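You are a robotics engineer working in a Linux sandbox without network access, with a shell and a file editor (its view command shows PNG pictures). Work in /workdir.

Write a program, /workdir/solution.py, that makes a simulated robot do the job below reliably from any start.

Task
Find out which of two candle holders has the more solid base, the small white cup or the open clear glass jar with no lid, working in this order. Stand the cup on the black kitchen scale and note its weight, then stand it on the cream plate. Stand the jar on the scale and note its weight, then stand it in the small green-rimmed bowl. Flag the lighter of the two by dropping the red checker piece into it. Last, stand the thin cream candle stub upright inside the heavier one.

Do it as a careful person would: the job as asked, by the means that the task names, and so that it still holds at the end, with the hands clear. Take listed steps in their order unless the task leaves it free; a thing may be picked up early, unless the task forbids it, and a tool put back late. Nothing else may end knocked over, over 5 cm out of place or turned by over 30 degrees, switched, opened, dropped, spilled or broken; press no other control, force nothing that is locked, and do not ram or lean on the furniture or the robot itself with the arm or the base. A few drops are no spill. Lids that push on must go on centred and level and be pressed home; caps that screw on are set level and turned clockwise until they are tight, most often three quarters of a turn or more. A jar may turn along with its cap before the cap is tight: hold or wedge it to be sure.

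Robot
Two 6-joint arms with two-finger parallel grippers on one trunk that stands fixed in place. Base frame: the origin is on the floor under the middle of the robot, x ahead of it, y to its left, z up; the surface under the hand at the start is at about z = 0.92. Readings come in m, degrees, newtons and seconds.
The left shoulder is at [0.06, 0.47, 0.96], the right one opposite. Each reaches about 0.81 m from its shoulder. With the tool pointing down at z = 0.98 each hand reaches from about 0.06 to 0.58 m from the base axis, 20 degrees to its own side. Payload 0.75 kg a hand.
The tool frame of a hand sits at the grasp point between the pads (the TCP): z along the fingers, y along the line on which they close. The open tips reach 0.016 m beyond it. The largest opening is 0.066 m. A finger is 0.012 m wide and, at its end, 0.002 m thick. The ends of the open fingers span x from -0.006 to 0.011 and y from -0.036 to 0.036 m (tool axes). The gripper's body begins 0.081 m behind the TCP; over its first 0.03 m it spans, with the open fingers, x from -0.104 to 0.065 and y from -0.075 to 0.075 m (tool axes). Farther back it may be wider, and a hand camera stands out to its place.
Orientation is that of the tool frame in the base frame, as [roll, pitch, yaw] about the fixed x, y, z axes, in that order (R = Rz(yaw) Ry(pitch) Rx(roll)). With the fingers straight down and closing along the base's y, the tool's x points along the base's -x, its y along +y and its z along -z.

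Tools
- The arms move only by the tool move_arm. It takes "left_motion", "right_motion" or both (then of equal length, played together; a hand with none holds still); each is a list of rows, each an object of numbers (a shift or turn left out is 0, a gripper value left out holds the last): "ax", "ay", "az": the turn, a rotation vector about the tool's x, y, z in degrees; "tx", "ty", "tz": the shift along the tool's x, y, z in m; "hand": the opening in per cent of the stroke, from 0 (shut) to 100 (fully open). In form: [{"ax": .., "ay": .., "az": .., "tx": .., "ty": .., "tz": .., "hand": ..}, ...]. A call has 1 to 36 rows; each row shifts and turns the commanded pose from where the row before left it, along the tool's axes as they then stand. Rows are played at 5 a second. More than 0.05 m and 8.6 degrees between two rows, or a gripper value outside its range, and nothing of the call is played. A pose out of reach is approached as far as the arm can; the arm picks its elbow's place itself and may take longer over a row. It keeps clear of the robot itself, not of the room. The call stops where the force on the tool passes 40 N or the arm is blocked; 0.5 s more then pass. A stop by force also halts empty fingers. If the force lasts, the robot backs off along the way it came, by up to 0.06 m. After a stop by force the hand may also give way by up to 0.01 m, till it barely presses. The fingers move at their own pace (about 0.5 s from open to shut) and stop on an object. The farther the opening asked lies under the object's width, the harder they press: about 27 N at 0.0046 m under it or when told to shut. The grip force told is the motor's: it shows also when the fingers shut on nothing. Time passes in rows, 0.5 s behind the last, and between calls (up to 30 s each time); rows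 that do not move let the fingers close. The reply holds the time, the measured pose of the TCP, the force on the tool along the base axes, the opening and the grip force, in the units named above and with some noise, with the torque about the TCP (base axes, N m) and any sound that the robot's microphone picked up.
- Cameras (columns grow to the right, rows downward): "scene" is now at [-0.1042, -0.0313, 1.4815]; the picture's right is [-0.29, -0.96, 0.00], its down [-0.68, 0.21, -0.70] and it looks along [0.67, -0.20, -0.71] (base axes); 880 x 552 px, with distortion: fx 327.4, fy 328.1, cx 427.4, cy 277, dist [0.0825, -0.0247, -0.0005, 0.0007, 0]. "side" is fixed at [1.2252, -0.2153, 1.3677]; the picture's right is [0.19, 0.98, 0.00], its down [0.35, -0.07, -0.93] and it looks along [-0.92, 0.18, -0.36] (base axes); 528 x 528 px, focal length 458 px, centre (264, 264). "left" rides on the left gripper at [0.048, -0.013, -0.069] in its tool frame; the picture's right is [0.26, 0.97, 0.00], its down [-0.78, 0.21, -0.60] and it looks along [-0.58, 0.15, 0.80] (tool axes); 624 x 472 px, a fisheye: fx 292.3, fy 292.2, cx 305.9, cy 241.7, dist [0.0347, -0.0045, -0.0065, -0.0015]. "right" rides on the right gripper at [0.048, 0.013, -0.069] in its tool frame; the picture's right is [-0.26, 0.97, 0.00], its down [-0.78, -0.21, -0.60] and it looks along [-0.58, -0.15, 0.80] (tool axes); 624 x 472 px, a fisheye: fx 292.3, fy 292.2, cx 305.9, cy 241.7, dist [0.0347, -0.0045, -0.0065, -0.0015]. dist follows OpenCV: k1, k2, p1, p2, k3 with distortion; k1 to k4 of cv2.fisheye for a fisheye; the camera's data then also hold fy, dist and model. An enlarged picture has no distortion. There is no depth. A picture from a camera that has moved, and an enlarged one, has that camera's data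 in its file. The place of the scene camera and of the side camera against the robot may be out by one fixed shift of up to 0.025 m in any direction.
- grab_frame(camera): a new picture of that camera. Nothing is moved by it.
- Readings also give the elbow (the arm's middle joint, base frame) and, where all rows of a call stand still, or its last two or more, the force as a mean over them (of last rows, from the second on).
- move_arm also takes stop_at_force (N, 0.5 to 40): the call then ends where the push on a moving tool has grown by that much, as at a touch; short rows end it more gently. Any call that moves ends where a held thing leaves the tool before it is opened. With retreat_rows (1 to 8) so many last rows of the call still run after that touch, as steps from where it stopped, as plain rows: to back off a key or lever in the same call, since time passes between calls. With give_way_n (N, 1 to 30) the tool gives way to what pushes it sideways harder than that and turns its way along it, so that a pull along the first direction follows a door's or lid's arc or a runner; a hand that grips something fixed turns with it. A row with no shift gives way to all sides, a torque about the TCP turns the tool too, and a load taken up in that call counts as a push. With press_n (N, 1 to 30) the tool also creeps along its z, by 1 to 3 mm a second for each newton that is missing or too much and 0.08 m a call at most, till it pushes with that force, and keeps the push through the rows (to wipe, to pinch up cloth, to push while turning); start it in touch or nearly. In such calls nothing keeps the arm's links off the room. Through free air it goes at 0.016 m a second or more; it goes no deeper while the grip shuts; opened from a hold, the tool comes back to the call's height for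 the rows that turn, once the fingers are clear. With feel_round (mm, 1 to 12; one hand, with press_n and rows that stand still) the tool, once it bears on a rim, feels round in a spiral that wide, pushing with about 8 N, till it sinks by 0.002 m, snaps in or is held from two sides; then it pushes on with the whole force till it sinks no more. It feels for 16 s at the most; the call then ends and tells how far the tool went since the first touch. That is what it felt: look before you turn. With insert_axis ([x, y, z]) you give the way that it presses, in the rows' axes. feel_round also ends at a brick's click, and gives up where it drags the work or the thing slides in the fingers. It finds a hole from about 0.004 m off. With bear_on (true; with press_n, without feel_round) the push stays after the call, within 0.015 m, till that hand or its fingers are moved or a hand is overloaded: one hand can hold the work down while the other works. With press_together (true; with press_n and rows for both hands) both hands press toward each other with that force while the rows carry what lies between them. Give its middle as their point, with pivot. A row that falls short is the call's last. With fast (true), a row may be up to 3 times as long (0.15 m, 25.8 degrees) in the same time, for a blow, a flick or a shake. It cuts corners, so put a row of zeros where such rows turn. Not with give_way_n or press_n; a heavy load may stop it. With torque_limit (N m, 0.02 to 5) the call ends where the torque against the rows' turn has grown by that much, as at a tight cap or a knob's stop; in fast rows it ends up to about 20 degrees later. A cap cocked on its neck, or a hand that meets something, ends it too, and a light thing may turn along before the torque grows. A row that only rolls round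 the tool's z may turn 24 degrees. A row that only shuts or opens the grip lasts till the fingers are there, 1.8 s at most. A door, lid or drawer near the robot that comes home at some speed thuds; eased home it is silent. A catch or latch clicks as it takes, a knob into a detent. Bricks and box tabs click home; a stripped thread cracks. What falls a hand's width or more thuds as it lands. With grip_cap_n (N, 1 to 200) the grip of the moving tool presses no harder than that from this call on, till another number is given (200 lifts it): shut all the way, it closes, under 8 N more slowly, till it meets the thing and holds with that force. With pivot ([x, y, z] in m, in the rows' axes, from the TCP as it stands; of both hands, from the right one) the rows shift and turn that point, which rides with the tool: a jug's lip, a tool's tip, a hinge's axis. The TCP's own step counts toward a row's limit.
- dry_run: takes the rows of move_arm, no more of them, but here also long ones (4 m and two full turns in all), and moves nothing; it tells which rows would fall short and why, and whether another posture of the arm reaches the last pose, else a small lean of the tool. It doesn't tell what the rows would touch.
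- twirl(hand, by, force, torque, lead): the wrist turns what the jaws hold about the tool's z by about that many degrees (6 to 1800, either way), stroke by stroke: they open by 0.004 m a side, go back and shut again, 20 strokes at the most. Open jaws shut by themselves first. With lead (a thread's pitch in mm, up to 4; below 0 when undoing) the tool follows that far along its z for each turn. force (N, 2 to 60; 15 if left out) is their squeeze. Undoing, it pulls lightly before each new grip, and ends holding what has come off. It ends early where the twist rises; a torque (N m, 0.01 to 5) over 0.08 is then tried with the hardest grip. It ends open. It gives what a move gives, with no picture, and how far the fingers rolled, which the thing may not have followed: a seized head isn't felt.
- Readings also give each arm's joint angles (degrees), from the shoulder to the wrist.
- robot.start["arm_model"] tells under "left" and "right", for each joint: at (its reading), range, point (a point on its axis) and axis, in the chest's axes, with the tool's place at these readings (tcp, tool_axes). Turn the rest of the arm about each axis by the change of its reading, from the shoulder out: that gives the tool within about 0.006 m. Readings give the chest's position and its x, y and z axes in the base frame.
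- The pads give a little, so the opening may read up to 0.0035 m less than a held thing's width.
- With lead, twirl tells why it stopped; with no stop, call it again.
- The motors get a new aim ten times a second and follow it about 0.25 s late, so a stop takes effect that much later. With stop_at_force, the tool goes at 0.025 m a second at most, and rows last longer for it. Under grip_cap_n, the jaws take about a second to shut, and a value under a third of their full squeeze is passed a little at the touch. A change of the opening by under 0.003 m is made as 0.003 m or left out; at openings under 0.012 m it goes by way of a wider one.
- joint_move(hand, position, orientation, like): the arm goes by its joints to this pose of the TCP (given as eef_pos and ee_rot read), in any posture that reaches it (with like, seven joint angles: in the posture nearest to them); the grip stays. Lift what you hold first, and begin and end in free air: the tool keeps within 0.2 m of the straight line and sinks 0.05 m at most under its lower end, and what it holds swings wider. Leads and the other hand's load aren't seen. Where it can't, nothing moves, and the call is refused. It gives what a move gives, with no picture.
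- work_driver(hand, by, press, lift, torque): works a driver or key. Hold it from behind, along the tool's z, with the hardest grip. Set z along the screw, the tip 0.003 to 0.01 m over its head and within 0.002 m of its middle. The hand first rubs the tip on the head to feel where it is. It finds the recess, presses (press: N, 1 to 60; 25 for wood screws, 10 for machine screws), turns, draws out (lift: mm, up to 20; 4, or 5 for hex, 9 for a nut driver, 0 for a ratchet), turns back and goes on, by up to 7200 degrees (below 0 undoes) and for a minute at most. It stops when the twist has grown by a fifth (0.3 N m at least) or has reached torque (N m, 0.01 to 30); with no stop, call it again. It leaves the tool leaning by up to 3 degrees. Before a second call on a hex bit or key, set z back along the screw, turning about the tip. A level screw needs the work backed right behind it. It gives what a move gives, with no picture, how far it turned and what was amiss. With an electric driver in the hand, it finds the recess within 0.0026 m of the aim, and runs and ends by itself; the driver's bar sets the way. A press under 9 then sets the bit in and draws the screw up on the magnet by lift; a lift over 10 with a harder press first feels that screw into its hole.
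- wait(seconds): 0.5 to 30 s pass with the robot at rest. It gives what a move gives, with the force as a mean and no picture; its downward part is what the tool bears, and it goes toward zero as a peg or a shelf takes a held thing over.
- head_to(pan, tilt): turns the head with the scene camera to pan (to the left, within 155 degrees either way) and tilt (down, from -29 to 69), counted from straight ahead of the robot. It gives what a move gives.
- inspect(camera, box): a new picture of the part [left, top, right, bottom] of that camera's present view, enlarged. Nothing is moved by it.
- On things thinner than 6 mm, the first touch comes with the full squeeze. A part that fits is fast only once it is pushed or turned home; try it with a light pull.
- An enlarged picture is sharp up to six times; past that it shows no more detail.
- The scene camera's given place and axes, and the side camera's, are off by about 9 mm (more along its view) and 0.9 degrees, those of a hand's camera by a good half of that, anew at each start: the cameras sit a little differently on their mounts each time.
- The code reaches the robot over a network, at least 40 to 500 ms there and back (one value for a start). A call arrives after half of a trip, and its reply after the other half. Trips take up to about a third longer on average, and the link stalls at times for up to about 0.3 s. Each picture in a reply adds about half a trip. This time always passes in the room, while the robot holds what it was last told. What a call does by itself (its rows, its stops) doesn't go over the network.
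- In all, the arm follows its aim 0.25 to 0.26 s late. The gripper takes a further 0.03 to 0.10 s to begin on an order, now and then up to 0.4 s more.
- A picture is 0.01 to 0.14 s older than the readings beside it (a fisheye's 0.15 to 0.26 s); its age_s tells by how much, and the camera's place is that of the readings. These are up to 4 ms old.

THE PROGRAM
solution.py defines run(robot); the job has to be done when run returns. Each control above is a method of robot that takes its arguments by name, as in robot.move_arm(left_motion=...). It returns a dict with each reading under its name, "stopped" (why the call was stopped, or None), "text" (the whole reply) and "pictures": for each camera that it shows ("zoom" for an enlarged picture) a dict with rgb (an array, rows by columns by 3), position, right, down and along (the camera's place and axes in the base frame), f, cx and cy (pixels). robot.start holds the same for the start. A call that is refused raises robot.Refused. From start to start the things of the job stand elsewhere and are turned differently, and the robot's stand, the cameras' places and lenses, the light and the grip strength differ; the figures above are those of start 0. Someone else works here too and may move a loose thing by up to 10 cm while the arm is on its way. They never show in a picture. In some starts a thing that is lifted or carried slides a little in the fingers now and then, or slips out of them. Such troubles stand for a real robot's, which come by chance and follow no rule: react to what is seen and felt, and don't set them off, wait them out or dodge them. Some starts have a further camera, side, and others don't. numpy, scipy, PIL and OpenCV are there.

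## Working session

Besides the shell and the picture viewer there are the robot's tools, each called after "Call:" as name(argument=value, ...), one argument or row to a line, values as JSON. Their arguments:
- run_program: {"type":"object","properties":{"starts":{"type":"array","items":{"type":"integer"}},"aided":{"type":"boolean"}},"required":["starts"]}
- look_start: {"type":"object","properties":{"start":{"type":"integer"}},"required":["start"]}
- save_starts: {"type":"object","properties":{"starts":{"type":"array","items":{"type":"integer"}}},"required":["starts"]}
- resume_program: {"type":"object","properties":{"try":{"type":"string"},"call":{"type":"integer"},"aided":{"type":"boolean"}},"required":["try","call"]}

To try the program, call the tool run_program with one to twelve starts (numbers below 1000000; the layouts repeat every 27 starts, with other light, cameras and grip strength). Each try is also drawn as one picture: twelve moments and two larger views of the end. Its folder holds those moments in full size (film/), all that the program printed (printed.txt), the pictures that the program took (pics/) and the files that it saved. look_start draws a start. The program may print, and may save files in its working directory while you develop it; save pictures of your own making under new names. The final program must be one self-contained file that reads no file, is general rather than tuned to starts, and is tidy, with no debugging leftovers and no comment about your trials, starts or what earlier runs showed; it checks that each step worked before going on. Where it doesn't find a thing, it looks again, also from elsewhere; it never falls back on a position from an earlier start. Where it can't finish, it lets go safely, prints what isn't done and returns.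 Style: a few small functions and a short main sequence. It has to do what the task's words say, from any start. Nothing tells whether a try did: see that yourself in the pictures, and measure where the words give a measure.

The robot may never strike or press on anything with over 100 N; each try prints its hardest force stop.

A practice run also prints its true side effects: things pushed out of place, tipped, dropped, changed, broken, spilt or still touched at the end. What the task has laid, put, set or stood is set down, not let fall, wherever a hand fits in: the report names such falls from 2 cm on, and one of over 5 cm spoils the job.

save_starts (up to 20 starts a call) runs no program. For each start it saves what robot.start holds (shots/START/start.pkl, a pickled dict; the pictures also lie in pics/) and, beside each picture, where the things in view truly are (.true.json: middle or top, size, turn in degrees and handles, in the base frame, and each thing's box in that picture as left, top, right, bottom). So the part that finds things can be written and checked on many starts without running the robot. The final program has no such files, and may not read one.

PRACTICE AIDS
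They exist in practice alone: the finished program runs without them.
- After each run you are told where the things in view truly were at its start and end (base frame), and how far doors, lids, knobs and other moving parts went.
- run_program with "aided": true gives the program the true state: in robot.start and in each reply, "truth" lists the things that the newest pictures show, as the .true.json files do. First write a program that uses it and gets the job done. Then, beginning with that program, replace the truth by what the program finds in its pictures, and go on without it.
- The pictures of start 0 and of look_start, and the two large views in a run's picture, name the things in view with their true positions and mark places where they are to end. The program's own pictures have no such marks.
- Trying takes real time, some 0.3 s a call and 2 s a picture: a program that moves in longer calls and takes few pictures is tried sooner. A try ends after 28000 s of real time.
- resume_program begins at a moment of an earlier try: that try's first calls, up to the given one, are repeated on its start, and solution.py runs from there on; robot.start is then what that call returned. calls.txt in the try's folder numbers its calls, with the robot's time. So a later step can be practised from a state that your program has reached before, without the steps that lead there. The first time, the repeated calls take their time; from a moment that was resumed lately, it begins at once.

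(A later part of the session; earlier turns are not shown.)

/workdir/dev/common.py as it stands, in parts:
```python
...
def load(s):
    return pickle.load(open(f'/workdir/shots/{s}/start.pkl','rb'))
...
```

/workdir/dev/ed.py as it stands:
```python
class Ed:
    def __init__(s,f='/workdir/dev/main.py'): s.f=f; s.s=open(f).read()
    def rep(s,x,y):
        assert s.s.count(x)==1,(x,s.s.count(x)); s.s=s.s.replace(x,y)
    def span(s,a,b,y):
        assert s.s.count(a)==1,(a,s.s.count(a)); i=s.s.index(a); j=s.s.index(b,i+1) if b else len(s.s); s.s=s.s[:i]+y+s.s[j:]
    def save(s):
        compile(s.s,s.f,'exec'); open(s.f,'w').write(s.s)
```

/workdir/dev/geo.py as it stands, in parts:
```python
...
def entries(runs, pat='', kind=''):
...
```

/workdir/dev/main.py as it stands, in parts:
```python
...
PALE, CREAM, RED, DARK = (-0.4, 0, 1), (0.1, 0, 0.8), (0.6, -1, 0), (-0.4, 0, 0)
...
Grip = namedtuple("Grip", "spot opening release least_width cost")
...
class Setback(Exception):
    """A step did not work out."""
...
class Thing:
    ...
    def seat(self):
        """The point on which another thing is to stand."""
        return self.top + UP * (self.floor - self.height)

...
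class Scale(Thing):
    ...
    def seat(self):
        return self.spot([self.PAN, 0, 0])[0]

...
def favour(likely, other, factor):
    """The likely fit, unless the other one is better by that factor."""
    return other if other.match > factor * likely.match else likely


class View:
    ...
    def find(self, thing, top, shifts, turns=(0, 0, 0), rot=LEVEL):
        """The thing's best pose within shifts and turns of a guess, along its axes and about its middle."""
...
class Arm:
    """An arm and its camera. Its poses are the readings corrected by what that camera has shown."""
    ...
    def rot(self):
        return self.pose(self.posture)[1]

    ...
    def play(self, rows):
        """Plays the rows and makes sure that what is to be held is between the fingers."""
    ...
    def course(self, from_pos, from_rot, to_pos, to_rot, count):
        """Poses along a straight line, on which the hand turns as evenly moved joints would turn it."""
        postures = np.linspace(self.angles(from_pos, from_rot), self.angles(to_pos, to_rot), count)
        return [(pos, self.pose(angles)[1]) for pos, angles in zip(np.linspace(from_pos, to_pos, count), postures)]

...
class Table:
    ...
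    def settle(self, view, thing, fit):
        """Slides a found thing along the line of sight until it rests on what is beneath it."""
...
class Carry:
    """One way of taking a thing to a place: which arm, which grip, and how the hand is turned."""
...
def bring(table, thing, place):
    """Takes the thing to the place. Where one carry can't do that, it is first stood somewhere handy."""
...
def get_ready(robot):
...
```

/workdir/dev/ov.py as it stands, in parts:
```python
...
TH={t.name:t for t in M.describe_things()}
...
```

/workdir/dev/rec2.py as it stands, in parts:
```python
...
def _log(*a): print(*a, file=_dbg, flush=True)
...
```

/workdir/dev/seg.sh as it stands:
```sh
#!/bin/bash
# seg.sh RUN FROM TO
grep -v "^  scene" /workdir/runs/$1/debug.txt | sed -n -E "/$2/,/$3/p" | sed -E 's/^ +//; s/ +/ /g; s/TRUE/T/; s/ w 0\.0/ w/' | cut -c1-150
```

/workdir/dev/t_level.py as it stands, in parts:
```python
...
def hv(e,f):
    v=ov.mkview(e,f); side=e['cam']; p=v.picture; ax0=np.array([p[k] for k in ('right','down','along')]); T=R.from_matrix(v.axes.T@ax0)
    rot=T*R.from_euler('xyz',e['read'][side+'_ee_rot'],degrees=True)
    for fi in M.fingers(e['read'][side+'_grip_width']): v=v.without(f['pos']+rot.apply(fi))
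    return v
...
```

Call:
run_program(
  starts=[13,14,19,20,21,22,23,24,25,28],
  aided=true,
)

```text
start 13: the program ran to its end; ended at 425 s after 258 calls; force stops 0; side effects: none; picture: runs/024_start13/film.png
truly, at the start (base frame, m): espresso cup middle [0.549, 0.07, 0.949], turned 0.0 degrees; kitchen scale pan top [0.388, 0.03, 0.938], turned -90.0 degrees; side plate middle [0.476, 0.27, 0.932], turned -88.0 degrees; mason jar middle [0.54, -0.115, 0.964], turned 150.0 degrees; pudding basin middle [0.455, -0.26, 0.943], turned -166.0 degrees; checker middle [0.308, -0.24, 0.924], turned 163.0 degrees; candle stub middle [0.291, 0.218, 0.952], turned 108.0 degrees; egg scale middle [0.42, 0.45, 0.962], turned 0.0 degrees; egg scale pan middle [0.468, 0.45, 0.967], slid to 0.0001 (shut 0.0, open 0.006)
truly, at the end (base frame, m): espresso cup middle [0.491, 0.269, 0.954], turned 15.0 degrees; kitchen scale pan top [0.388, 0.03, 0.938], turned -90.0 degrees; side plate middle [0.476, 0.27, 0.932], turned -88.0 degrees; mason jar middle [0.456, -0.261, 0.971], turned 140.0 degrees; pudding basin middle [0.455, -0.26, 0.943], turned -166.0 degrees; checker middle [0.457, -0.26, 0.935], turned 149.0 degrees; candle stub middle [0.469, 0.265, 0.963], turned 127.0 degrees; egg scale middle [0.42, 0.45, 0.962], turned 0.0 degrees; egg scale pan middle [0.468, 0.45, 0.967], slid to 0.0001 (shut 0.0, open 0.006)
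truly, parts that move: egg scale pan slides from 0 (shut) to 6 (open) mm: 0.1 at the start, 0.1 to 0.1 on the way, 0.1 at the end; kitchen scale tare button slides from 0 (shut) to 2 (open) mm: -0 at the start, -0 to -0 on the way, -0 at the end
The cup weighs 149 g.
The jar weighs 132 g.
The cup has the more solid base.

start 14: the program ran to its end; ended at 444 s after 265 calls; force stops 0; side effects: none; picture: runs/024_start14/film.png
truly, at the start (base frame, m): espresso cup middle [0.549, 0.02, 0.949], turned 0.0 degrees; kitchen scale pan top [0.388, -0.02, 0.938], turned -90.0 degrees; side plate middle [0.44, 0.2, 0.932], turned -92.0 degrees; mason jar middle [0.551, -0.25, 0.964], turned -16.0 degrees; pudding basin middle [0.349, -0.316, 0.943], turned -16.0 degrees; checker middle [0.262, -0.197, 0.924], turned 49.0 degrees; candle stub middle [0.246, 0.247, 0.952], turned -163.0 degrees; kitchen scale tare button middle [0.284, -0.075, 0.939], slid to -0.0 (shut 0.0, open 0.002); egg scale middle [0.42, 0.4, 0.962], turned 0.0 degrees; egg scale pan middle [0.468, 0.4, 0.967], slid to 0.0001 (shut 0.0, open 0.006); kitchen scale middle [0.37, -0.02, 0.929], turned -90.0 degrees
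truly, at the end (base frame, m): espresso cup middle [0.46, 0.194, 0.954], turned 5.0 degrees; kitchen scale pan top [0.388, -0.02, 0.938], turned -90.0 degrees; side plate middle [0.44, 0.2, 0.932], turned -92.0 degrees; mason jar middle [0.351, -0.317, 0.971], turned -11.0 degrees; pudding basin middle [0.349, -0.316, 0.943], turned -16.0 degrees; checker middle [0.352, -0.315, 0.935], turned 24.0 degrees; candle stub middle [0.437, 0.193, 0.963], turned -150.0 degrees; egg scale middle [0.42, 0.4, 0.962], turned 0.0 degrees; egg scale pan middle [0.468, 0.4, 0.967], slid to 0.0001 (shut 0.0, open 0.006); kitchen scale tare button middle [0.284, -0.075, 0.939], slid to -0.0 (shut 0.0, open 0.002)
truly, parts that move: kitchen scale tare button slides from 0 (shut) to 2 (open) mm: -0 at the start, -0 to -0 on the way, -0 at the end; egg scale pan slides from 0 (shut) to 6 (open) mm: 0.1 at the start, 0.1 to 0.1 on the way, 0.1 at the end
The cup weighs 149 g.
The jar weighs 132 g.
Looking again: the checker is not seen at the jar.
The cup has the more solid base.

start 19: the program ran to its end; ended at 390 s after 250 calls; force stops 0; side effects: none; picture: runs/024_start19/film.png
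truly, at the start (base frame, m): espresso cup middle [0.572, -0.024, 0.949], turned -1.0 degrees; kitchen scale pan top [0.388, -0.02, 0.938], turned -90.0 degrees; side plate middle [0.436, 0.226, 0.932], turned -2.0 degrees; mason jar middle [0.575, -0.118, 0.964], turned 47.0 degrees; pudding basin middle [0.532, -0.246, 0.943], turned 94.0 degrees; checker middle [0.294, -0.297, 0.924], turned -45.0 degrees; candle stub middle [0.254, 0.253, 0.952], turned 120.0 degrees; egg scale middle [0.42, 0.4, 0.962], turned 0.0 degrees; egg scale pan middle [0.468, 0.4, 0.967], slid to 0.0001 (shut 0.0, open 0.006); kitchen scale tare button middle [0.284, -0.075, 0.939], slid to -0.0 (shut 0.0, open 0.002)
truly, at the end (base frame, m): espresso cup middle [0.449, 0.228, 0.954], turned 15.0 degrees; kitchen scale pan top [0.388, -0.02, 0.938], turned -90.0 degrees; side plate middle [0.436, 0.226, 0.932], turned -2.0 degrees; mason jar middle [0.532, -0.245, 0.971], turned 35.0 degrees; pudding basin middle [0.532, -0.246, 0.943], turned 94.0 degrees; checker middle [0.533, -0.245, 0.935], turned -58.0 degrees; candle stub middle [0.433, 0.225, 0.963], turned 136.0 degrees; egg scale middle [0.42, 0.4, 0.962], turned 0.0 degrees; egg scale pan middle [0.468, 0.4, 0.967], slid to 0.0001 (shut 0.0, open 0.006)
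truly, parts that move: egg scale pan slides from 0 (shut) to 6 (open) mm: 0.1 at the start, 0.1 to 0.1 on the way, 0.1 at the end; kitchen scale tare button slides from 0 (shut) to 2 (open) mm: -0 at the start, -0 to -0 on the way, -0 at the end
The cup weighs 149 g.
The jar weighs 132 g.
The cup has the more solid base.

start 20: the program ran to its end; ended at 381 s after 216 calls; force stops 0; side effects: none; picture: runs/024_start20/film.png
truly, at the start (base frame, m): espresso cup middle [0.599, -0.03, 0.949], turned 0.0 degrees; kitchen scale pan top [0.438, -0.07, 0.938], turned -90.0 degrees; side plate middle [0.527, 0.176, 0.932], turned 178.0 degrees; mason jar middle [0.662, -0.264, 0.964], turned 17.0 degrees; pudding basin middle [0.491, -0.314, 0.943], turned 106.0 degrees; checker middle [0.338, -0.354, 0.924], turned -114.0 degrees; candle stub middle [0.33, 0.068, 0.952], turned 72.0 degrees; kitchen scale tare button middle [0.334, -0.125, 0.939], slid to -0.0 (shut 0.0, open 0.002); egg scale middle [0.47, 0.35, 0.962], turned 0.0 degrees; kitchen scale middle [0.42, -0.07, 0.929], turned -90.0 degrees; egg scale pan middle [0.518, 0.35, 0.967], slid to 0.0001 (shut 0.0, open 0.006)
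truly, at the end (base frame, m): espresso cup middle [0.541, 0.184, 0.954], turned 29.0 degrees; kitchen scale pan top [0.438, -0.07, 0.938], turned -90.0 degrees; side plate middle [0.527, 0.176, 0.932], turned 178.0 degrees; mason jar middle [0.492, -0.312, 0.971], turned 19.0 degrees; pudding basin middle [0.491, -0.314, 0.943], turned 106.0 degrees; checker middle [0.491, -0.313, 0.935], turned -116.0 degrees; candle stub middle [0.33, 0.068, 0.952], turned 72.0 degrees; egg scale middle [0.47, 0.35, 0.962], turned 0.0 degrees; egg scale pan middle [0.518, 0.35, 0.967], slid to 0.0001 (shut 0.0, open 0.006); kitchen scale tare button middle [0.334, -0.125, 0.939], slid to -0.0 (shut 0.0, open 0.002)
truly, parts that move: kitchen scale tare button slides from 0 (shut) to 2 (open) mm: -0 at the start, -0 to -0 on the way, -0 at the end; egg scale pan slides from 0 (shut) to 6 (open) mm: 0.1 at the start, 0.1 to 0.1 on the way, 0.1 at the end; island drawer slides from 0 (shut) to 410 (open) mm: 0 at the start, 0 to 0 on the way, 0 at the end
Looking again: the cup is not where it was.
The cup weighs 149 g.
The jar weighs 132 g.
Looking again: the checker is not seen at the jar.
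Stopped: the checker is out of reach. Not done: drop the checker into the lighter; stand the candle in the heavier; see that both holders are still in their places.

start 21: the program ran to its end; ended at 389 s after 250 calls; force stops 0; side effects: none; picture: runs/024_start21/film.png
truly, at the start (base frame, m): espresso cup middle [0.549, 0.02, 0.949], turned 0.0 degrees; kitchen scale pan top [0.388, -0.02, 0.938], turned -90.0 degrees; side plate middle [0.43, 0.221, 0.932], turned 82.0 degrees; mason jar middle [0.564, -0.158, 0.964], turned 45.0 degrees; pudding basin middle [0.474, -0.326, 0.943], turned 90.0 degrees; checker middle [0.319, -0.158, 0.924], turned 54.0 degrees; candle stub middle [0.248, 0.195, 0.952], turned 77.0 degrees; egg scale middle [0.42, 0.4, 0.962], turned 0.0 degrees; kitchen scale tare button middle [0.284, -0.075, 0.939], slid to -0.0 (shut 0.0, open 0.002); egg scale pan middle [0.468, 0.4, 0.967], slid to 0.0001 (shut 0.0, open 0.006); kitchen scale middle [0.37, -0.02, 0.929], turned -90.0 degrees
truly, at the end (base frame, m): espresso cup middle [0.444, 0.22, 0.954], turned 10.0 degrees; kitchen scale pan top [0.388, -0.02, 0.938], turned -90.0 degrees; side plate middle [0.43, 0.221, 0.932], turned 82.0 degrees; mason jar middle [0.475, -0.324, 0.971], turned 32.0 degrees; pudding basin middle [0.474, -0.326, 0.943], turned 91.0 degrees; checker middle [0.476, -0.324, 0.935], turned 23.0 degrees; candle stub middle [0.423, 0.219, 0.963], turned 102.0 degrees; egg scale middle [0.42, 0.4, 0.962], turned 0.0 degrees; egg scale pan middle [0.468, 0.4, 0.967], slid to 0.0001 (shut 0.0, open 0.006)
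truly, parts that move: kitchen scale tare button slides from 0 (shut) to 2 (open) mm: -0 at the start, -0 to -0 on the way, -0 at the end; egg scale pan slides from 0 (shut) to 6 (open) mm: 0.1 at the start, 0.1 to 0.1 on the way, 0.1 at the end
The cup weighs 148 g.
The jar weighs 132 g.
The cup has the more solid base.

start 22: the program ran to its end; ended at 468 s after 241 calls; force stops 0; side effects: none; picture: runs/024_start22/film.png
truly, at the start (base frame, m): espresso cup middle [0.549, 0.02, 0.949], turned 0.0 degrees; kitchen scale pan top [0.388, -0.02, 0.938], turned -90.0 degrees; side plate middle [0.431, 0.218, 0.932], turned -174.0 degrees; mason jar middle [0.541, -0.146, 0.964], turned -144.0 degrees; pudding basin middle [0.433, -0.289, 0.943], turned -81.0 degrees; checker middle [0.316, -0.213, 0.924], turned -116.0 degrees; candle stub middle [0.293, 0.215, 0.952], turned 67.0 degrees; kitchen scale tare button middle [0.284, -0.075, 0.939], slid to -0.0 (shut 0.0, open 0.002); egg scale middle [0.42, 0.4, 0.962], turned 0.0 degrees; egg scale pan middle [0.468, 0.4, 0.967], slid to 0.0001 (shut 0.0, open 0.006); kitchen scale middle [0.37, -0.02, 0.929], turned -90.0 degrees
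truly, at the end (base frame, m): espresso cup middle [0.452, 0.221, 0.954], turned 9.0 degrees; kitchen scale pan top [0.388, -0.02, 0.938], turned -90.0 degrees; side plate middle [0.431, 0.218, 0.932], turned -174.0 degrees; mason jar middle [0.433, -0.288, 0.971], turned -151.0 degrees; pudding basin middle [0.433, -0.289, 0.943], turned -81.0 degrees; checker middle [0.434, -0.287, 0.935], turned -135.0 degrees; candle stub middle [0.429, 0.219, 0.963], turned 77.0 degrees; egg scale middle [0.42, 0.4, 0.962], turned 0.0 degrees; egg scale pan middle [0.468, 0.4, 0.967], slid to 0.0001 (shut 0.0, open 0.006)
truly, parts that move: kitchen scale tare button slides from 0 (shut) to 2 (open) mm: -0 at the start, -0 to -0 on the way, -0 at the end; egg scale pan slides from 0 (shut) to 6 (open) mm: 0.1 at the start, 0.1 to 0.1 on the way, 0.1 at the end
The cup weighs 149 g.
The jar weighs 132 g.
The cup has the more solid base.

start 23: the program ran to its end; ended at 452 s after 282 calls; force stops 0; side effects: none; picture: runs/024_start23/film.png
truly, at the start (base frame, m): espresso cup middle [0.599, -0.03, 0.949], turned 0.0 degrees; kitchen scale pan top [0.438, -0.07, 0.938], turned -90.0 degrees; side plate middle [0.471, 0.186, 0.932], turned 100.0 degrees; mason jar middle [0.611, -0.145, 0.964], turned -13.0 degrees; pudding basin middle [0.603, -0.297, 0.943], turned -106.0 degrees; checker middle [0.311, -0.305, 0.924], turned 50.0 degrees; candle stub middle [0.32, 0.124, 0.952], turned -27.0 degrees; kitchen scale tare button middle [0.334, -0.125, 0.939], slid to -0.0 (shut 0.0, open 0.002); egg scale middle [0.47, 0.35, 0.962], turned 0.0 degrees; kitchen scale middle [0.42, -0.07, 0.929], turned -90.0 degrees; egg scale pan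 middle [0.518, 0.35, 0.967], slid to 0.0001 (shut 0.0, open 0.006)
truly, at the end (base frame, m): espresso cup middle [0.483, 0.184, 0.954], turned 17.0 degrees; kitchen scale pan top [0.438, -0.07, 0.938], turned -90.0 degrees; side plate middle [0.471, 0.186, 0.932], turned 100.0 degrees; mason jar middle [0.599, -0.298, 0.971], turned -25.0 degrees; pudding basin middle [0.603, -0.297, 0.943], turned -106.0 degrees; checker middle [0.598, -0.299, 0.935], turned 65.0 degrees; candle stub middle [0.46, 0.182, 0.963], turned -10.0 degrees; egg scale middle [0.47, 0.35, 0.962], turned 0.0 degrees; egg scale pan middle [0.518, 0.35, 0.967], slid to 0.0001 (shut 0.0, open 0.006); kitchen scale tare button middle [0.334, -0.125, 0.939], slid to -0.0 (shut 0.0, open 0.002)
truly, parts that move: kitchen scale tare button slides from 0 (shut) to 2 (open) mm: -0 at the start, -0 to -0 on the way, -0 at the end; egg scale pan slides from 0 (shut) to 6 (open) mm: 0.1 at the start, 0.1 to 0.1 on the way, 0.1 at the end; island drawer slides from 0 (shut) to 410 (open) mm: 0 at the start, 0 to 0 on the way, 0 at the end
The cup weighs 148 g.
Looking again: the cup is not where it was.
The jar weighs 132 g.
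The cup has the more solid base.

start 24: the program ran to its end; ended at 419 s after 261 calls; force stops 0; side effects: none; picture: runs/024_start24/film.png
truly, at the start (base frame, m): espresso cup middle [0.549, 0.02, 0.949], turned 0.0 degrees; kitchen scale pan top [0.388, -0.02, 0.938], turned -90.0 degrees; side plate middle [0.454, 0.221, 0.932], turned -86.0 degrees; mason jar middle [0.611, -0.078, 0.964], turned -79.0 degrees; pudding basin middle [0.554, -0.245, 0.943], turned 148.0 degrees; checker middle [0.308, -0.234, 0.924], turned -157.0 degrees; candle stub middle [0.321, 0.174, 0.952], turned 1.0 degrees; egg scale middle [0.42, 0.4, 0.962], turned 0.0 degrees; kitchen scale tare button middle [0.284, -0.075, 0.939], slid to -0.0 (shut 0.0, open 0.002); egg scale pan middle [0.468, 0.4, 0.967], slid to 0.0001 (shut 0.0, open 0.006); kitchen scale middle [0.37, -0.02, 0.929], turned -90.0 degrees
truly, at the end (base frame, m): espresso cup middle [0.471, 0.221, 0.954], turned 12.0 degrees; kitchen scale pan top [0.388, -0.02, 0.938], turned -90.0 degrees; side plate middle [0.454, 0.221, 0.932], turned -86.0 degrees; mason jar middle [0.552, -0.246, 0.971], turned -77.0 degrees; pudding basin middle [0.554, -0.245, 0.943], turned 148.0 degrees; checker middle [0.554, -0.247, 0.935], turned -178.0 degrees; candle stub middle [0.451, 0.216, 0.963], turned 14.0 degrees; egg scale middle [0.42, 0.4, 0.962], turned 0.0 degrees; egg scale pan middle [0.468, 0.4, 0.967], slid to 0.0001 (shut 0.0, open 0.006)
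truly, parts that move: kitchen scale tare button slides from 0 (shut) to 2 (open) mm: -0 at the start, -0 to -0 on the way, -0 at the end; egg scale pan slides from 0 (shut) to 6 (open) mm: 0.1 at the start, 0.1 to 0.1 on the way, 0.1 at the end; island drawer slides from 0 (shut) to 410 (open) mm: 0 at the start, 0 to 0 on the way, 0 at the end
The cup weighs 149 g.
The jar weighs 132 g.
The cup has the more solid base.

start 25: the program ran to its end; ended at 418 s after 255 calls; force stops 0; side effects: none; picture: runs/024_start25/film.png
truly, at the start (base frame, m): espresso cup middle [0.549, 0.02, 0.949], turned 0.0 degrees; kitchen scale pan top [0.388, -0.02, 0.938], turned -90.0 degrees; side plate middle [0.439, 0.24, 0.932], turned -98.0 degrees; mason jar middle [0.559, -0.115, 0.964], turned 81.0 degrees; pudding basin middle [0.443, -0.249, 0.943], turned -19.0 degrees; checker middle [0.25, -0.149, 0.924], turned 34.0 degrees; candle stub middle [0.272, 0.275, 0.952], turned -35.0 degrees; egg scale middle [0.42, 0.4, 0.962], turned 0.0 degrees; egg scale pan middle [0.468, 0.4, 0.967], slid to 0.0001 (shut 0.0, open 0.006)
truly, at the end (base frame, m): espresso cup middle [0.456, 0.241, 0.954], turned 13.0 degrees; kitchen scale pan top [0.388, -0.02, 0.938], turned -90.0 degrees; side plate middle [0.439, 0.24, 0.932], turned -98.0 degrees; mason jar middle [0.442, -0.247, 0.971], turned 77.0 degrees; pudding basin middle [0.443, -0.249, 0.943], turned -19.0 degrees; checker middle [0.44, -0.247, 0.935], turned 5.0 degrees; candle stub middle [0.434, 0.238, 0.963], turned -24.0 degrees; egg scale middle [0.42, 0.4, 0.962], turned 0.0 degrees; egg scale pan middle [0.468, 0.4, 0.967], slid to 0.0001 (shut 0.0, open 0.006);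 kitchen scale tare button middle [0.284, -0.075, 0.939], slid to -0.0 (shut 0.0, open 0.002)
truly, parts that move: egg scale pan slides from 0 (shut) to 6 (open) mm: 0.1 at the start, 0.1 to 0.1 on the way, 0.1 at the end; kitchen scale tare button slides from 0 (shut) to 2 (open) mm: -0 at the start, -0 to -0 on the way, -0 at the end
The cup weighs 148 g.
Looking again: the jar is not where it was.
The jar weighs 132 g.
The cup has the more solid base.

start 28: the program ran to its end; ended at 424 s after 237 calls; force stops 0; side effects: none; picture: runs/024_start28/film.png
truly, at the start (base frame, m): espresso cup middle [0.675, -0.097, 0.949], turned 40.0 degrees; kitchen scale pan top [0.438, -0.07, 0.938], turned -90.0 degrees; side plate middle [0.492, 0.182, 0.932], turned -7.0 degrees; mason jar middle [0.637, -0.218, 0.964], turned 127.0 degrees; pudding basin middle [0.527, -0.362, 0.943], turned 110.0 degrees; checker middle [0.311, -0.239, 0.924], turned 92.0 degrees; candle stub middle [0.339, 0.238, 0.952], turned 165.0 degrees; kitchen scale tare button middle [0.334, -0.125, 0.939], slid to -0.0 (shut 0.0, open 0.002); egg scale middle [0.47, 0.35, 0.962], turned 0.0 degrees; kitchen scale middle [0.42, -0.07, 0.929], turned -90.0 degrees; egg scale pan middle [0.518, 0.35, 0.967], slid to 0.0001 (shut 0.0, open 0.006)
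truly, at the end (base frame, m): espresso cup middle [0.487, 0.203, 0.954], turned 105.0 degrees; kitchen scale pan top [0.438, -0.07, 0.938], turned -90.0 degrees; side plate middle [0.492, 0.182, 0.932], turned -7.0 degrees; mason jar middle [0.528, -0.36, 0.971], turned 119.0 degrees; pudding basin middle [0.527, -0.362, 0.943], turned 110.0 degrees; checker middle [0.532, -0.36, 0.935], turned 63.0 degrees; candle stub middle [0.486, 0.186, 0.963], turned 172.0 degrees; egg scale middle [0.47, 0.35, 0.962], turned 0.0 degrees; egg scale pan middle [0.518, 0.35, 0.967], slid to 0.0001 (shut 0.0, open 0.006); kitchen scale tare button middle [0.334, -0.125, 0.939], slid to -0.0 (shut 0.0, open 0.002)
truly, parts that move: kitchen scale tare button slides from 0 (shut) to 2 (open) mm: -0 at the start, -0 to -0 on the way, -0 at the end; egg scale pan slides from 0 (shut) to 6 (open) mm: 0.1 at the start, 0.1 to 0.1 on the way, 0.1 at the end; island drawer slides from 0 (shut) to 410 (open) mm: 0 at the start, 0 to 0 on the way, 0 at the end
The cup weighs 149 g.
The jar weighs 132 g.
The cup has the more solid base.
```

```bash
cd /workdir; for r in runs/02[1-4]*; do echo -n "$r "; sed -n '/CARRY [0-9]* checker jar/,/CARRY [0-9]* candle/p' $r/debug.txt | sed -n '/let_go/,$p' | grep -m1 "find .* checker" | cut -c1-100; done; sed -n '/SETBACK.*checker/,$p' runs/024_start20/debug.txt | grep -E "checker|jar|trace|survey" | cut -c1-170
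```

```text
runs/021_start7   find 202 checker [411.9 -253.5 936.2] d [2.6 0.5 -6.0] [-0.6  3.4  0. ] m 0.44 TRUE [420.0 -238.0 
runs/022_start9   find 206 checker [455.6 -347.1 938.4] d [-0.5 0.0 -3.4] [2.2 3.4 0. ] m 0.36 TRUE [442.0 -348.0 93
runs/023_start12   find 202 checker [551.6 -323.8 938.7] d [3.1 -0.5 -4.3] [-2.8  3.4  0. ] m 0.32 TRUE [527.0 -339.0
runs/023_start17   find 212 checker [454.0 -325.0 938.1] d [0.7 -0.7 -5.5] [-1.6  3.4  0. ] m 0.26 TRUE [429.0 -348.0
runs/024_start13   find 215 checker [455.9 -275.5 938.5] d [0.9 1.5 -5.9] [-2.7  3.4  0. ] m 0.25 TRUE [457.0 -260.0 
runs/024_start14   find 213 checker [359.4 -333.7 938.1] d [2.4 1.0 -6.0] [3.4 3.4 0. ] m 0.17 TRUE [352.0 -315.0 939
runs/024_start19   find 212 checker [552.6 -230.3 935.8] d [3.2 0.5 -2.6] [0.2 3.4 0. ] m 0.50 TRUE [533.0 -245.0 939
runs/024_start20   find 208 checker [498.2 -310.4 940.0] d [-1.3 0.3 -3.6] [1.7 3.3 0. ] m 0.18 TRUE [491.0 -313.0 93
runs/024_start21   find 205 checker [485.4 -324.4 938.9] d [2.3 1.2 -5.2] [-1.3  3.4  0. ] m 0.34 TRUE [476.0 -324.0 
runs/024_start22   find 197 checker [433.8 -279.8 939.4] d [2.9 2.1 -4.3] [-3.3  3.4  0. ] m 0.26 TRUE [434.0 -287.0 
runs/024_start23   find 239 checker [619.6 -315.5 934.0] d [0.3 -1.4 -5.2] [-1.2  3.4  0. ] m 0.71 TRUE [598.0 -299.0
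runs/024_start24   find 218 checker [579.1 -238.9 938.3] d [3.2 -1.1 -3.8] [3.4 3.4 0. ] m 0.75 TRUE [554.0 -247.0 93
runs/024_start25   find 217 checker [451.8 -256.4 938.9] d [-0.6 0.8 -6.0] [-1.5  3.4  0. ] m 0.31 TRUE [440.0 -247.0
runs/024_start28   find 195 checker [559.5 -357.4 941.4] d [3.6 0.8 -2.1] [-3.4  3.4  0. ] m 0.37 TRUE [532.0 -360.0 
SETBACK 208 the checker is not seen at the jar
 trace
  find 214 checker [504.2 -313.6 924.2] d [14.2 -243.6 -4.8] [-52.8 -77.    0. ] m 0.68 TRUE [491.0 -313.0 939.5] tilt 0 yaw -116.0
  find 215 checker [503.4 -314.4 933.9] d [-4.4 1.7 4.9] [0. 0. 0.] m 0.49 TRUE [491.0 -313.0 939.5] tilt 0 yaw -116.0
  find 215 checker [529.0 -327.6 902.9] d [21.1 -11.5 -26.1] [-52.4 -98.7   0. ] m 0.68 TRUE [491.0 -313.0 939.5] tilt 0 yaw -116.0
 survey
  scene 216 jar [515.0 -318.5 1005.0] d [25.0 -248.5 -4.0] [0. 0. 0.] m 0.19 TRUE [492.0 -312.0 1015.5] tilt 0 yaw 19.0
  scene 216 jar [515.2 -318.5 1004.8] d [15.7 -7.8 -14.8] [0. 0. 0.] m 0.19 TRUE [492.0 -312.0 1015.5] tilt 0 yaw 19.0
SETBACK 216 the checker is out of reach
```

```bash
cd /workdir; python3 dev/ov.py 024_start20:208,215 024_start14:213 024_start24:218 2 624
```

```text
(no output)
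```

View /workdir/view/a.png

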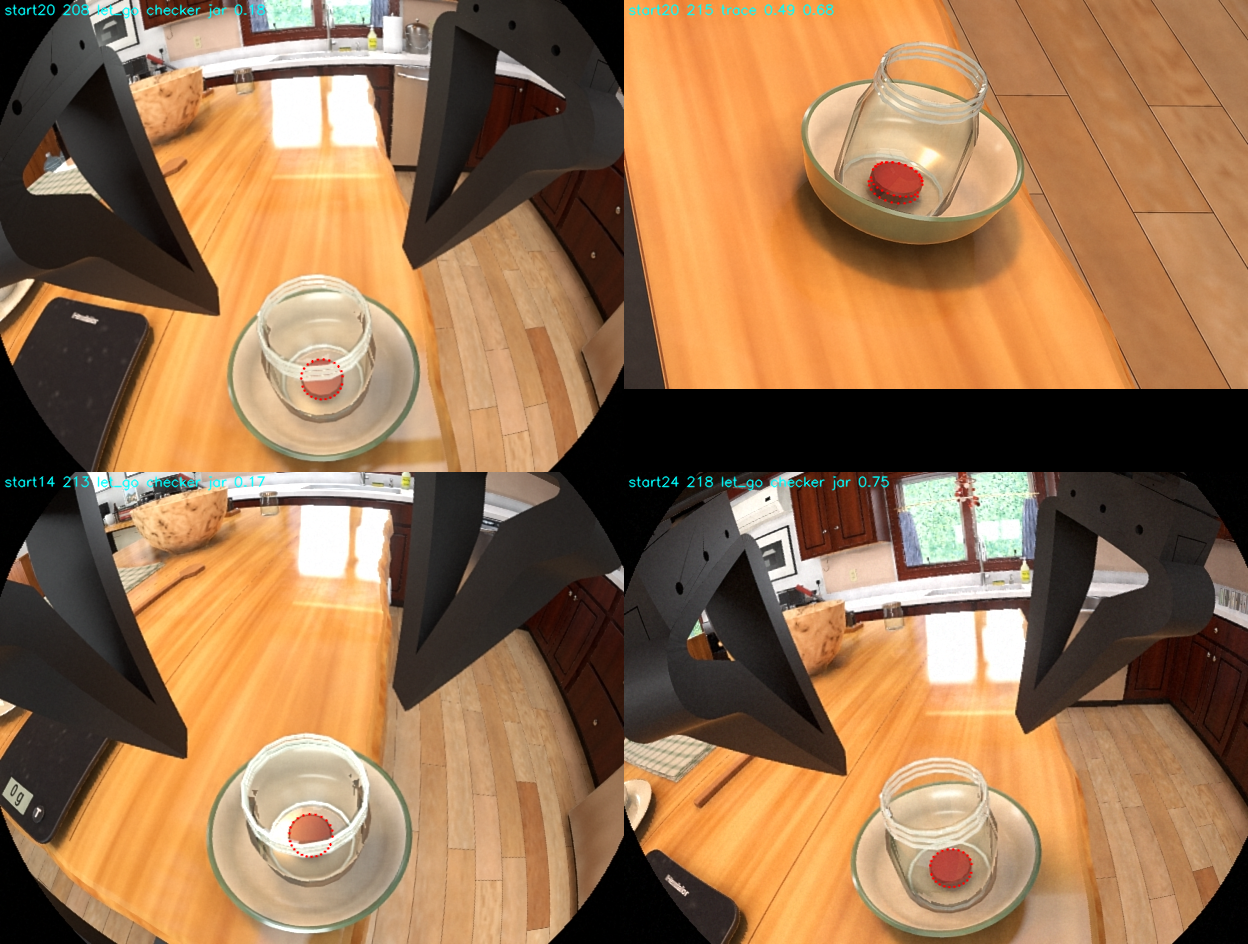

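```bash
cd /workdir; cat > dev/t_marg.py <<'E'
import sys,glob,pickle,numpy as np,collections
D=collections.defaultdict(list)
for r in sorted(sum([glob.glob('/workdir/runs/'+x) for x in sys.argv[1].split(',')],[])):
    for e in pickle.load(open(r+'/log.pkl','rb')):
        best={}
        for f in e['finds']:
            t=e['tag'].split(); cam='head' if e['args']['camera']=='scene' else 'hand'
            k=(cam,f['name'],t[0] if t else '',t[2] if len(t)>2 and t[0]!='pick' else '', 'wide' if cam=='hand' and max(f['shifts'])>0.03 and t[0]!='let_go' else '')
            best[k]=max(best.get(k,0),f['match'])
        for k,m in best.items(): D[k].append((m,r.split('start')[1]+':'+str(e['n'])))
for k in sorted(D):
    v=sorted(D[k]); print('%-34s n%3d med %.2f low'%(' '.join(k),len(v),v[len(v)//2][0]),' '.join('%.2f(%s)'%x for x in v[:4]))
E
python3 dev/t_marg.py '023*,024*'; grep -h -E "touch|^EGG" runs/02[34]*/debug.txt | awk '/EGG/{printf "\n%s ",$0} /touch/{printf "%s ",$NF}'; grep -c . runs/024*/debug.txt | head -0; grep -E "SHORT|STOP|SOUND" runs/02[34]*/debug.txt | cut -c1-150
```

```text
hand bowl travel bowl wide         n 12 med 0.35 low 0.30(13:167) 0.31(28:156) 0.32(23:187) 0.34(21:161)
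hand candle let_go cup             n 11 med 0.42 low 0.38(14:261) 0.40(23:278) 0.40(13:254) 0.41(12:243)
hand candle pick                   n 22 med 0.49 low 0.44(19:222) 0.44(22:206) 0.45(21:216) 0.45(19:224)
hand candle pick  wide             n 11 med 0.41 low 0.34(23:244) 0.35(21:210) 0.37(13:220) 0.37(14:224)
hand candle travel cup             n 11 med 0.42 low 0.36(28:216) 0.36(12:226) 0.39(17:237) 0.40(23:263)
hand checker let_go jar            n 12 med 0.32 low 0.17(14:213) 0.18(20:208) 0.25(13:215) 0.26(17:212)
hand checker pick                  n 24 med 0.76 low 0.69(19:197) 0.72(23:217) 0.72(13:194) 0.73(21:191)
hand checker pick  wide            n 12 med 0.74 low 0.60(13:188) 0.61(22:177) 0.68(17:186) 0.70(25:196)
hand cup confirm                   n  6 med 0.40 low 0.33(25:92) 0.37(21:88) 0.39(14:94) 0.40(22:89)
hand cup let_go plate              n 12 med 0.55 low 0.35(28:101) 0.40(17:105) 0.45(23:125) 0.45(20:117)
hand cup let_go scale              n 12 med 0.55 low 0.48(28:70) 0.52(19:69) 0.53(25:66) 0.54(23:64)
hand cup pick                      n 38 med 0.56 low 0.06(20:45) 0.07(23:78) 0.42(28:81) 0.44(23:100)
hand cup pick  wide                n 26 med 0.58 low 0.48(28:78) 0.51(17:39) 0.51(20:38) 0.52(12:38)
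hand cup travel cup wide           n 11 med 0.56 low 0.39(28:215) 0.49(17:236) 0.54(23:262) 0.55(12:225)
hand jar confirm                   n  6 med 0.35 low 0.29(28:123) 0.34(14:134) 0.34(13:129) 0.35(21:125)
hand jar let_go bowl               n 12 med 0.36 low 0.33(28:172) 0.35(20:182) 0.35(19:185) 0.36(12:179)
hand jar let_go scale              n 12 med 0.42 low 0.34(24:142) 0.35(25:151) 0.38(19:144) 0.40(20:145)
hand jar pick                      n 44 med 0.43 low 0.01(25:115) 0.31(12:111) 0.33(20:125) 0.35(28:114)
hand jar pick  wide                n 25 med 0.43 low 0.39(12:104) 0.41(17:151) 0.42(13:148) 0.42(24:151)
hand jar travel bowl               n 12 med 0.31 low 0.26(23:188) 0.29(13:168) 0.30(14:171) 0.30(28:157)
hand jar travel jar wide           n 12 med 0.26 low 0.22(19:205) 0.23(28:189) 0.24(24:209) 0.25(25:210)
hand scale survey  wide            n120 med 0.66 low 0.60(14:29) 0.60(13:29) 0.61(20:25) 0.61(17:21)
head bowl survey                   n110 med 0.44 low 0.33(12:205) 0.33(12:246) 0.34(12:247) 0.34(23:282)
head candle survey                 n110 med 0.48 low 0.20(13:258) 0.20(13:257) 0.21(28:236) 0.21(12:247)
head checker survey                n109 med 0.75 low 0.61(17:215) 0.61(12:205) 0.61(12:247) 0.61(12:246)
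head checker trace                 n  4 med 0.72 low 0.68(20:214) 0.68(20:215) 0.72(14:220) 0.77(14:219)
head cup survey                    n110 med 0.47 low 0.39(28:237) 0.39(28:236) 0.40(28:198) 0.40(28:141)
head cup trace                     n  4 med 0.59 low 0.56(20:51) 0.58(23:84) 0.59(20:52) 0.64(23:85)
head jar survey                    n110 med 0.27 low 0.17(28:175) 0.17(28:237) 0.17(28:236) 0.17(28:198)
head jar trace                     n  2 med 0.49 low 0.30(25:121) 0.49(25:122)
head plate confirm                 n 12 med 0.58 low 0.45(23:112) 0.48(24:96) 0.52(28:88) 0.52(12:86)
head plate survey                  n110 med 0.77 low 0.70(24:73) 0.70(24:36) 0.71(24:11) 0.72(24:221)
head scale confirm                 n 24 med 0.57 low 0.53(14:50) 0.54(12:50) 0.55(24:54) 0.55(21:53)
head scale survey                  n110 med 0.69 low 0.50(23:86) 0.58(13:11) 0.64(25:11) 0.65(20:11)

EGG ['[42.5 422.4 62.0]'] 1.6 1.2 0.7 0.5 -4.0 
EGG ['[37.7 422.2 62.0]'] 2.0 -0.2 4.1 -0.3 -0.6 
EGG ['[41.9 413.1 62.0]'] 0.7 0.6 5.2 -0.1 -5.5 
EGG ['[34.9 415.2 62.0]'] 0.9 -0.1 6.0 -0.3 -5.2 
EGG ['[37.3 420.1 62.0]'] -2.8 21.3 -1.1 0.2 -2.4 
EGG ['[41.9 421.6 62.0]'] 1.2 -0.1 3.0 0.5 
EGG ['[30.1 414.1 62.0]'] 1.5 1.6 2.8 -0.5 -5.5 
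EGG ['[41.4 421.6 62.0]'] 2.5 0.6 3.5 -0.6 -6.7 
EGG ['[36.8 412.6 62.0]'] 1.8 2.1 1.6 -0.5 -4.9 
EGG ['[29.9 414.3 62.0]'] 1.3 0.6 3.2 -0.0 0.5 
EGG ['[37.3 417.9 62.0]'] -0.5 1.7 3.6 -0.2 -6.2 
EGG ['[46.4 422.4 62.0]'] -0.2 3.0 1.9 -0.0 -4.2 runs/024_start21/debug.txt:SOUND 202 heard thud
```

```bash
cd /workdir; python3 dev/ov.py 024_start19:205 024_start28:189,215 024_start13:167 2 624; dev/seg.sh 024_start19 "CARRY [0-9]* cup plate" "let_go" | sed -n '/travel/,$p'
```

```text
travel
mv 92 l 147.9 d [0.0 0.0 29.0] err [0.4 -1.5 -8.5] 0.9 F [1.0, -2.3, -10.2] w612 q [72, -23, 50]
mv 93 l 148.9 d [-0.9 0.7 8.5] err [0.6 0.7 4.9] 0.6 F [8.8, -16.0, -1.6] w612 q [71, -23, 51]
mv 94 l 149.9 d [-0.1 0.1 -4.9] err [-0.8 0.3 0.4] 0.3 F [3.7, -6.7, 4.6] w612 q [71, -23, 50]
mv 95 l 150.9 d [0.8 -0.2 -0.4] err [-0.8 0.1 -1.9] 0.5 F [-2.7, 4.1, -1.1] w612 q [72, -23, 50]
mv 96 l 154.9 d [51.7 250.7 1.9] err [0.5 2.1 1.0] 0.2 F [12.9, -10.7, 0.0] w62 q [113, -2, 34]
mv 97 l 155.9 d [-1.1 -1.7 0.0] err [0.6 1.5 -0.1] 0.2 F [12.1, -7.1, 0.1] w62 q [113, -2, 33]
mv 98 l 156.9 d [-0.9 -1.3 0.0] err [0.2 0.2 -0.0] 0.0 F [11.3, -6.6, 0.0] w62 q [113, -3, 33]
confirm
find 99 plate [440.0 241.0 954.3] d [-10.8 -4.8 10.3] [0. 0. 0.] m 0.67 T [436.0 226.0 944.0] tilt 0 yaw -2.0
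lower
mv 100 l 158.2 d [0.8 -0.9 0.0] err [-0.5 0.4 0.9] 0.3 F [-6.5, 4.3, 0.0] w62 q [113, -3, 33]
mv 101 l 159.6 d [0.5 -0.4 -12.0] err [0.6 0.1 3.8] 0.6 F [-0.3, 0.5, 6.3] w62 q [114, -4, 31]
mv 102 l 161.0 d [-0.6 -0.1 -12.0] err [-0.4 -1.1 2.2] 0.6 F [-1.1, -2.7, 7.2] w62 q [115, -2, 29]
mv 103 l 162.4 d [0.4 1.1 -12.0] err [1.5 -2.2 11.5] 1.8 F [-2.2, -0.4, 13.9] w62 q [116, -3, 27]
mv 104 l 163.8 d [-1.5 2.2 -12.0] err [1.4 -2.7 11.7] 1.9 F [-4.9, 1.5, 20.9] w62 q [116, -3, 27]
touch [-1.9 -1.5 -19.9] above expected 21.3
let_go
```

View /workdir/view/a.png

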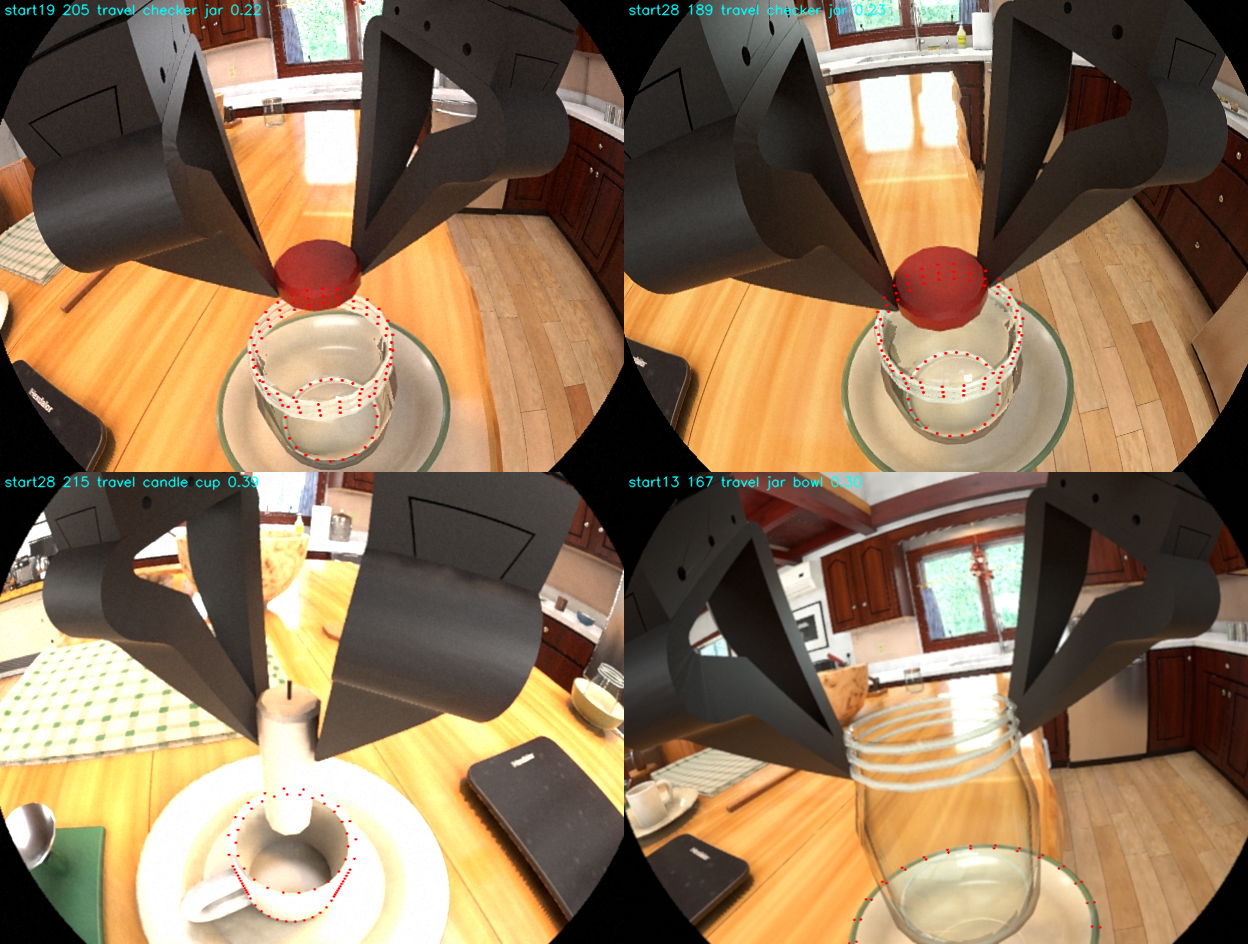

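```bash
cd /workdir; export OMP_NUM_THREADS=1; cat > dev/t_false2.py <<'E'
from t_level import *
import collections
rng=np.random.default_rng(0); D=collections.defaultdict(list)
for e in geo.entries(sys.argv[1],'travel'):
    for f in e['finds']:
        if e['cam']!='scene' and max(f['shifts'])>0.03:
            v=hv(e,f); th=ov.TH[f['name']]
            for k in range(4):
                d=np.exp(1j*(k*np.pi/2+rng.uniform(-.7,.7)))*rng.uniform(.065,.1)
                D[f['name']].append(v.find(th,f['top']+[d.real,d.imag,0],f['shifts'],f['turns']).match)
for k,v in D.items(): print(k,np.round(np.percentile(v,[50,90,100]),2))
E
cd dev; python3 t_false2.py '023*,024*'
```

```text
bowl [0.09 0.15 0.17]
jar [0.05 0.11 0.14]
cup [0.15 0.18 0.21]
```

```bash
cd /workdir/dev; python3 - <<'E'
from ed import Ed
e=Ed()
e.rep('''    def spot(self, points):''','''    @property
    def tall(self):
        return self.height > self.radius

    def spot(self, points):''')
e.rep("if thing.height > thing.radius and self.least_lift","if thing.tall and self.least_lift")
e.rep('''        self.settle(view, thing, favour(upright, free, 1.2) if free.match > thing.least_by_head else upright)
''','''        may_lean = thing.tall and free.match > thing.least_by_head
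        self.settle(view, thing, favour(upright, free, 1.2) if may_lean else upright)
''')
e.rep('''                seated = norm((resting - other.seat())[:2]) < other.mouth - thing.radius + 0.005
''','''                seated = other.tall or norm((resting - other.seat())[:2]) < other.mouth - thing.radius + 0.005
''')
e.rep('''        """Measures anew where a thing is."""''','''        """Measures anew where a thing is; a load in the hand may hide a part of it."""''')
e.rep('''        if fit.match < thing.least_by_hand:
            raise Setback(f"the {thing.name} is not where it was")''','''        if fit.match < thing.least_by_hand * (0.85 if self.least_width else 1):
            raise Setback(f"the {thing.name} is not where it was")''')
e.rep('CREAM, 0.25, 0.24,','CREAM, 0.25, 0.26,')
e.rep('0.0312, PALE, 0.33, 0.27,','0.0312, PALE, 0.33, 0.29,')
e.rep("Grip((0, 0, -0.014), 70, 46, 0.013, 0)","Grip((0, 0, -0.019), 70, 42, 0.013, 0)")
e.save()
E
cat > drop.py <<'E'

# ---- recovery test: the hand is opened on purpose during a carry ----
_armed = {}
_travel = Carry.travel
def _tr(s, goal, rot):
    if s.thing.name in _armed: s.arm.drop_at = _armed.pop(s.thing.name)
    _travel(s, goal, rot)
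Carry.travel = _tr
_move = Arm.move
def _mv(s, pos, rot, speed=0.1):
    f = getattr(s, 'drop_at', None)
    if f is not None and norm((pos - s.pos)[:2]) > 0.06:
        s.drop_at = None
        p, r = s.course(s.pos, s.rot, pos, rot, 101)[int(f * 100)]
        _move(s, p, r, speed); _log('DROP', f)
        step = dict(zip(('tx', 'ty', 'tz'), s.rot.inv().apply((pos - p) / norm(pos - p) * 0.012).tolist()))
        s.play([step, step, dict(step, hand=100), step, step]); s.play([dict(tz=-0.012)] * 2 + [dict(hand=0)] + [dict(tx=0)] * 4)
    _move(s, pos, rot, speed)
Arm.move = _mv
def _run(robot):
    rng = np.random.default_rng(int(abs(robot.start['right_eef_pos'][0]) * 1e4 + abs(robot.start['left_force'][1]) * 977))
    table = get_ready(robot)
    scale, plate, bowl, cup, jar, checker, candle = table.things
    for thing, place, lo, hi in (cup, plate, .45, .65), (candle, cup, 0, .6), (jar, bowl, .3, .6), (checker, jar, 0.1, .7):
        _armed[thing.name] = rng.uniform(lo, hi)
        try: bring(table, thing, place); print(thing.name, 'ok')
        except Setback as e: print(thing.name, 'FAILED', e)
E
cd ..; cat dev/main.py dev/rec2.py dev/drop.py > solution.py
```

```text
(no output)
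```

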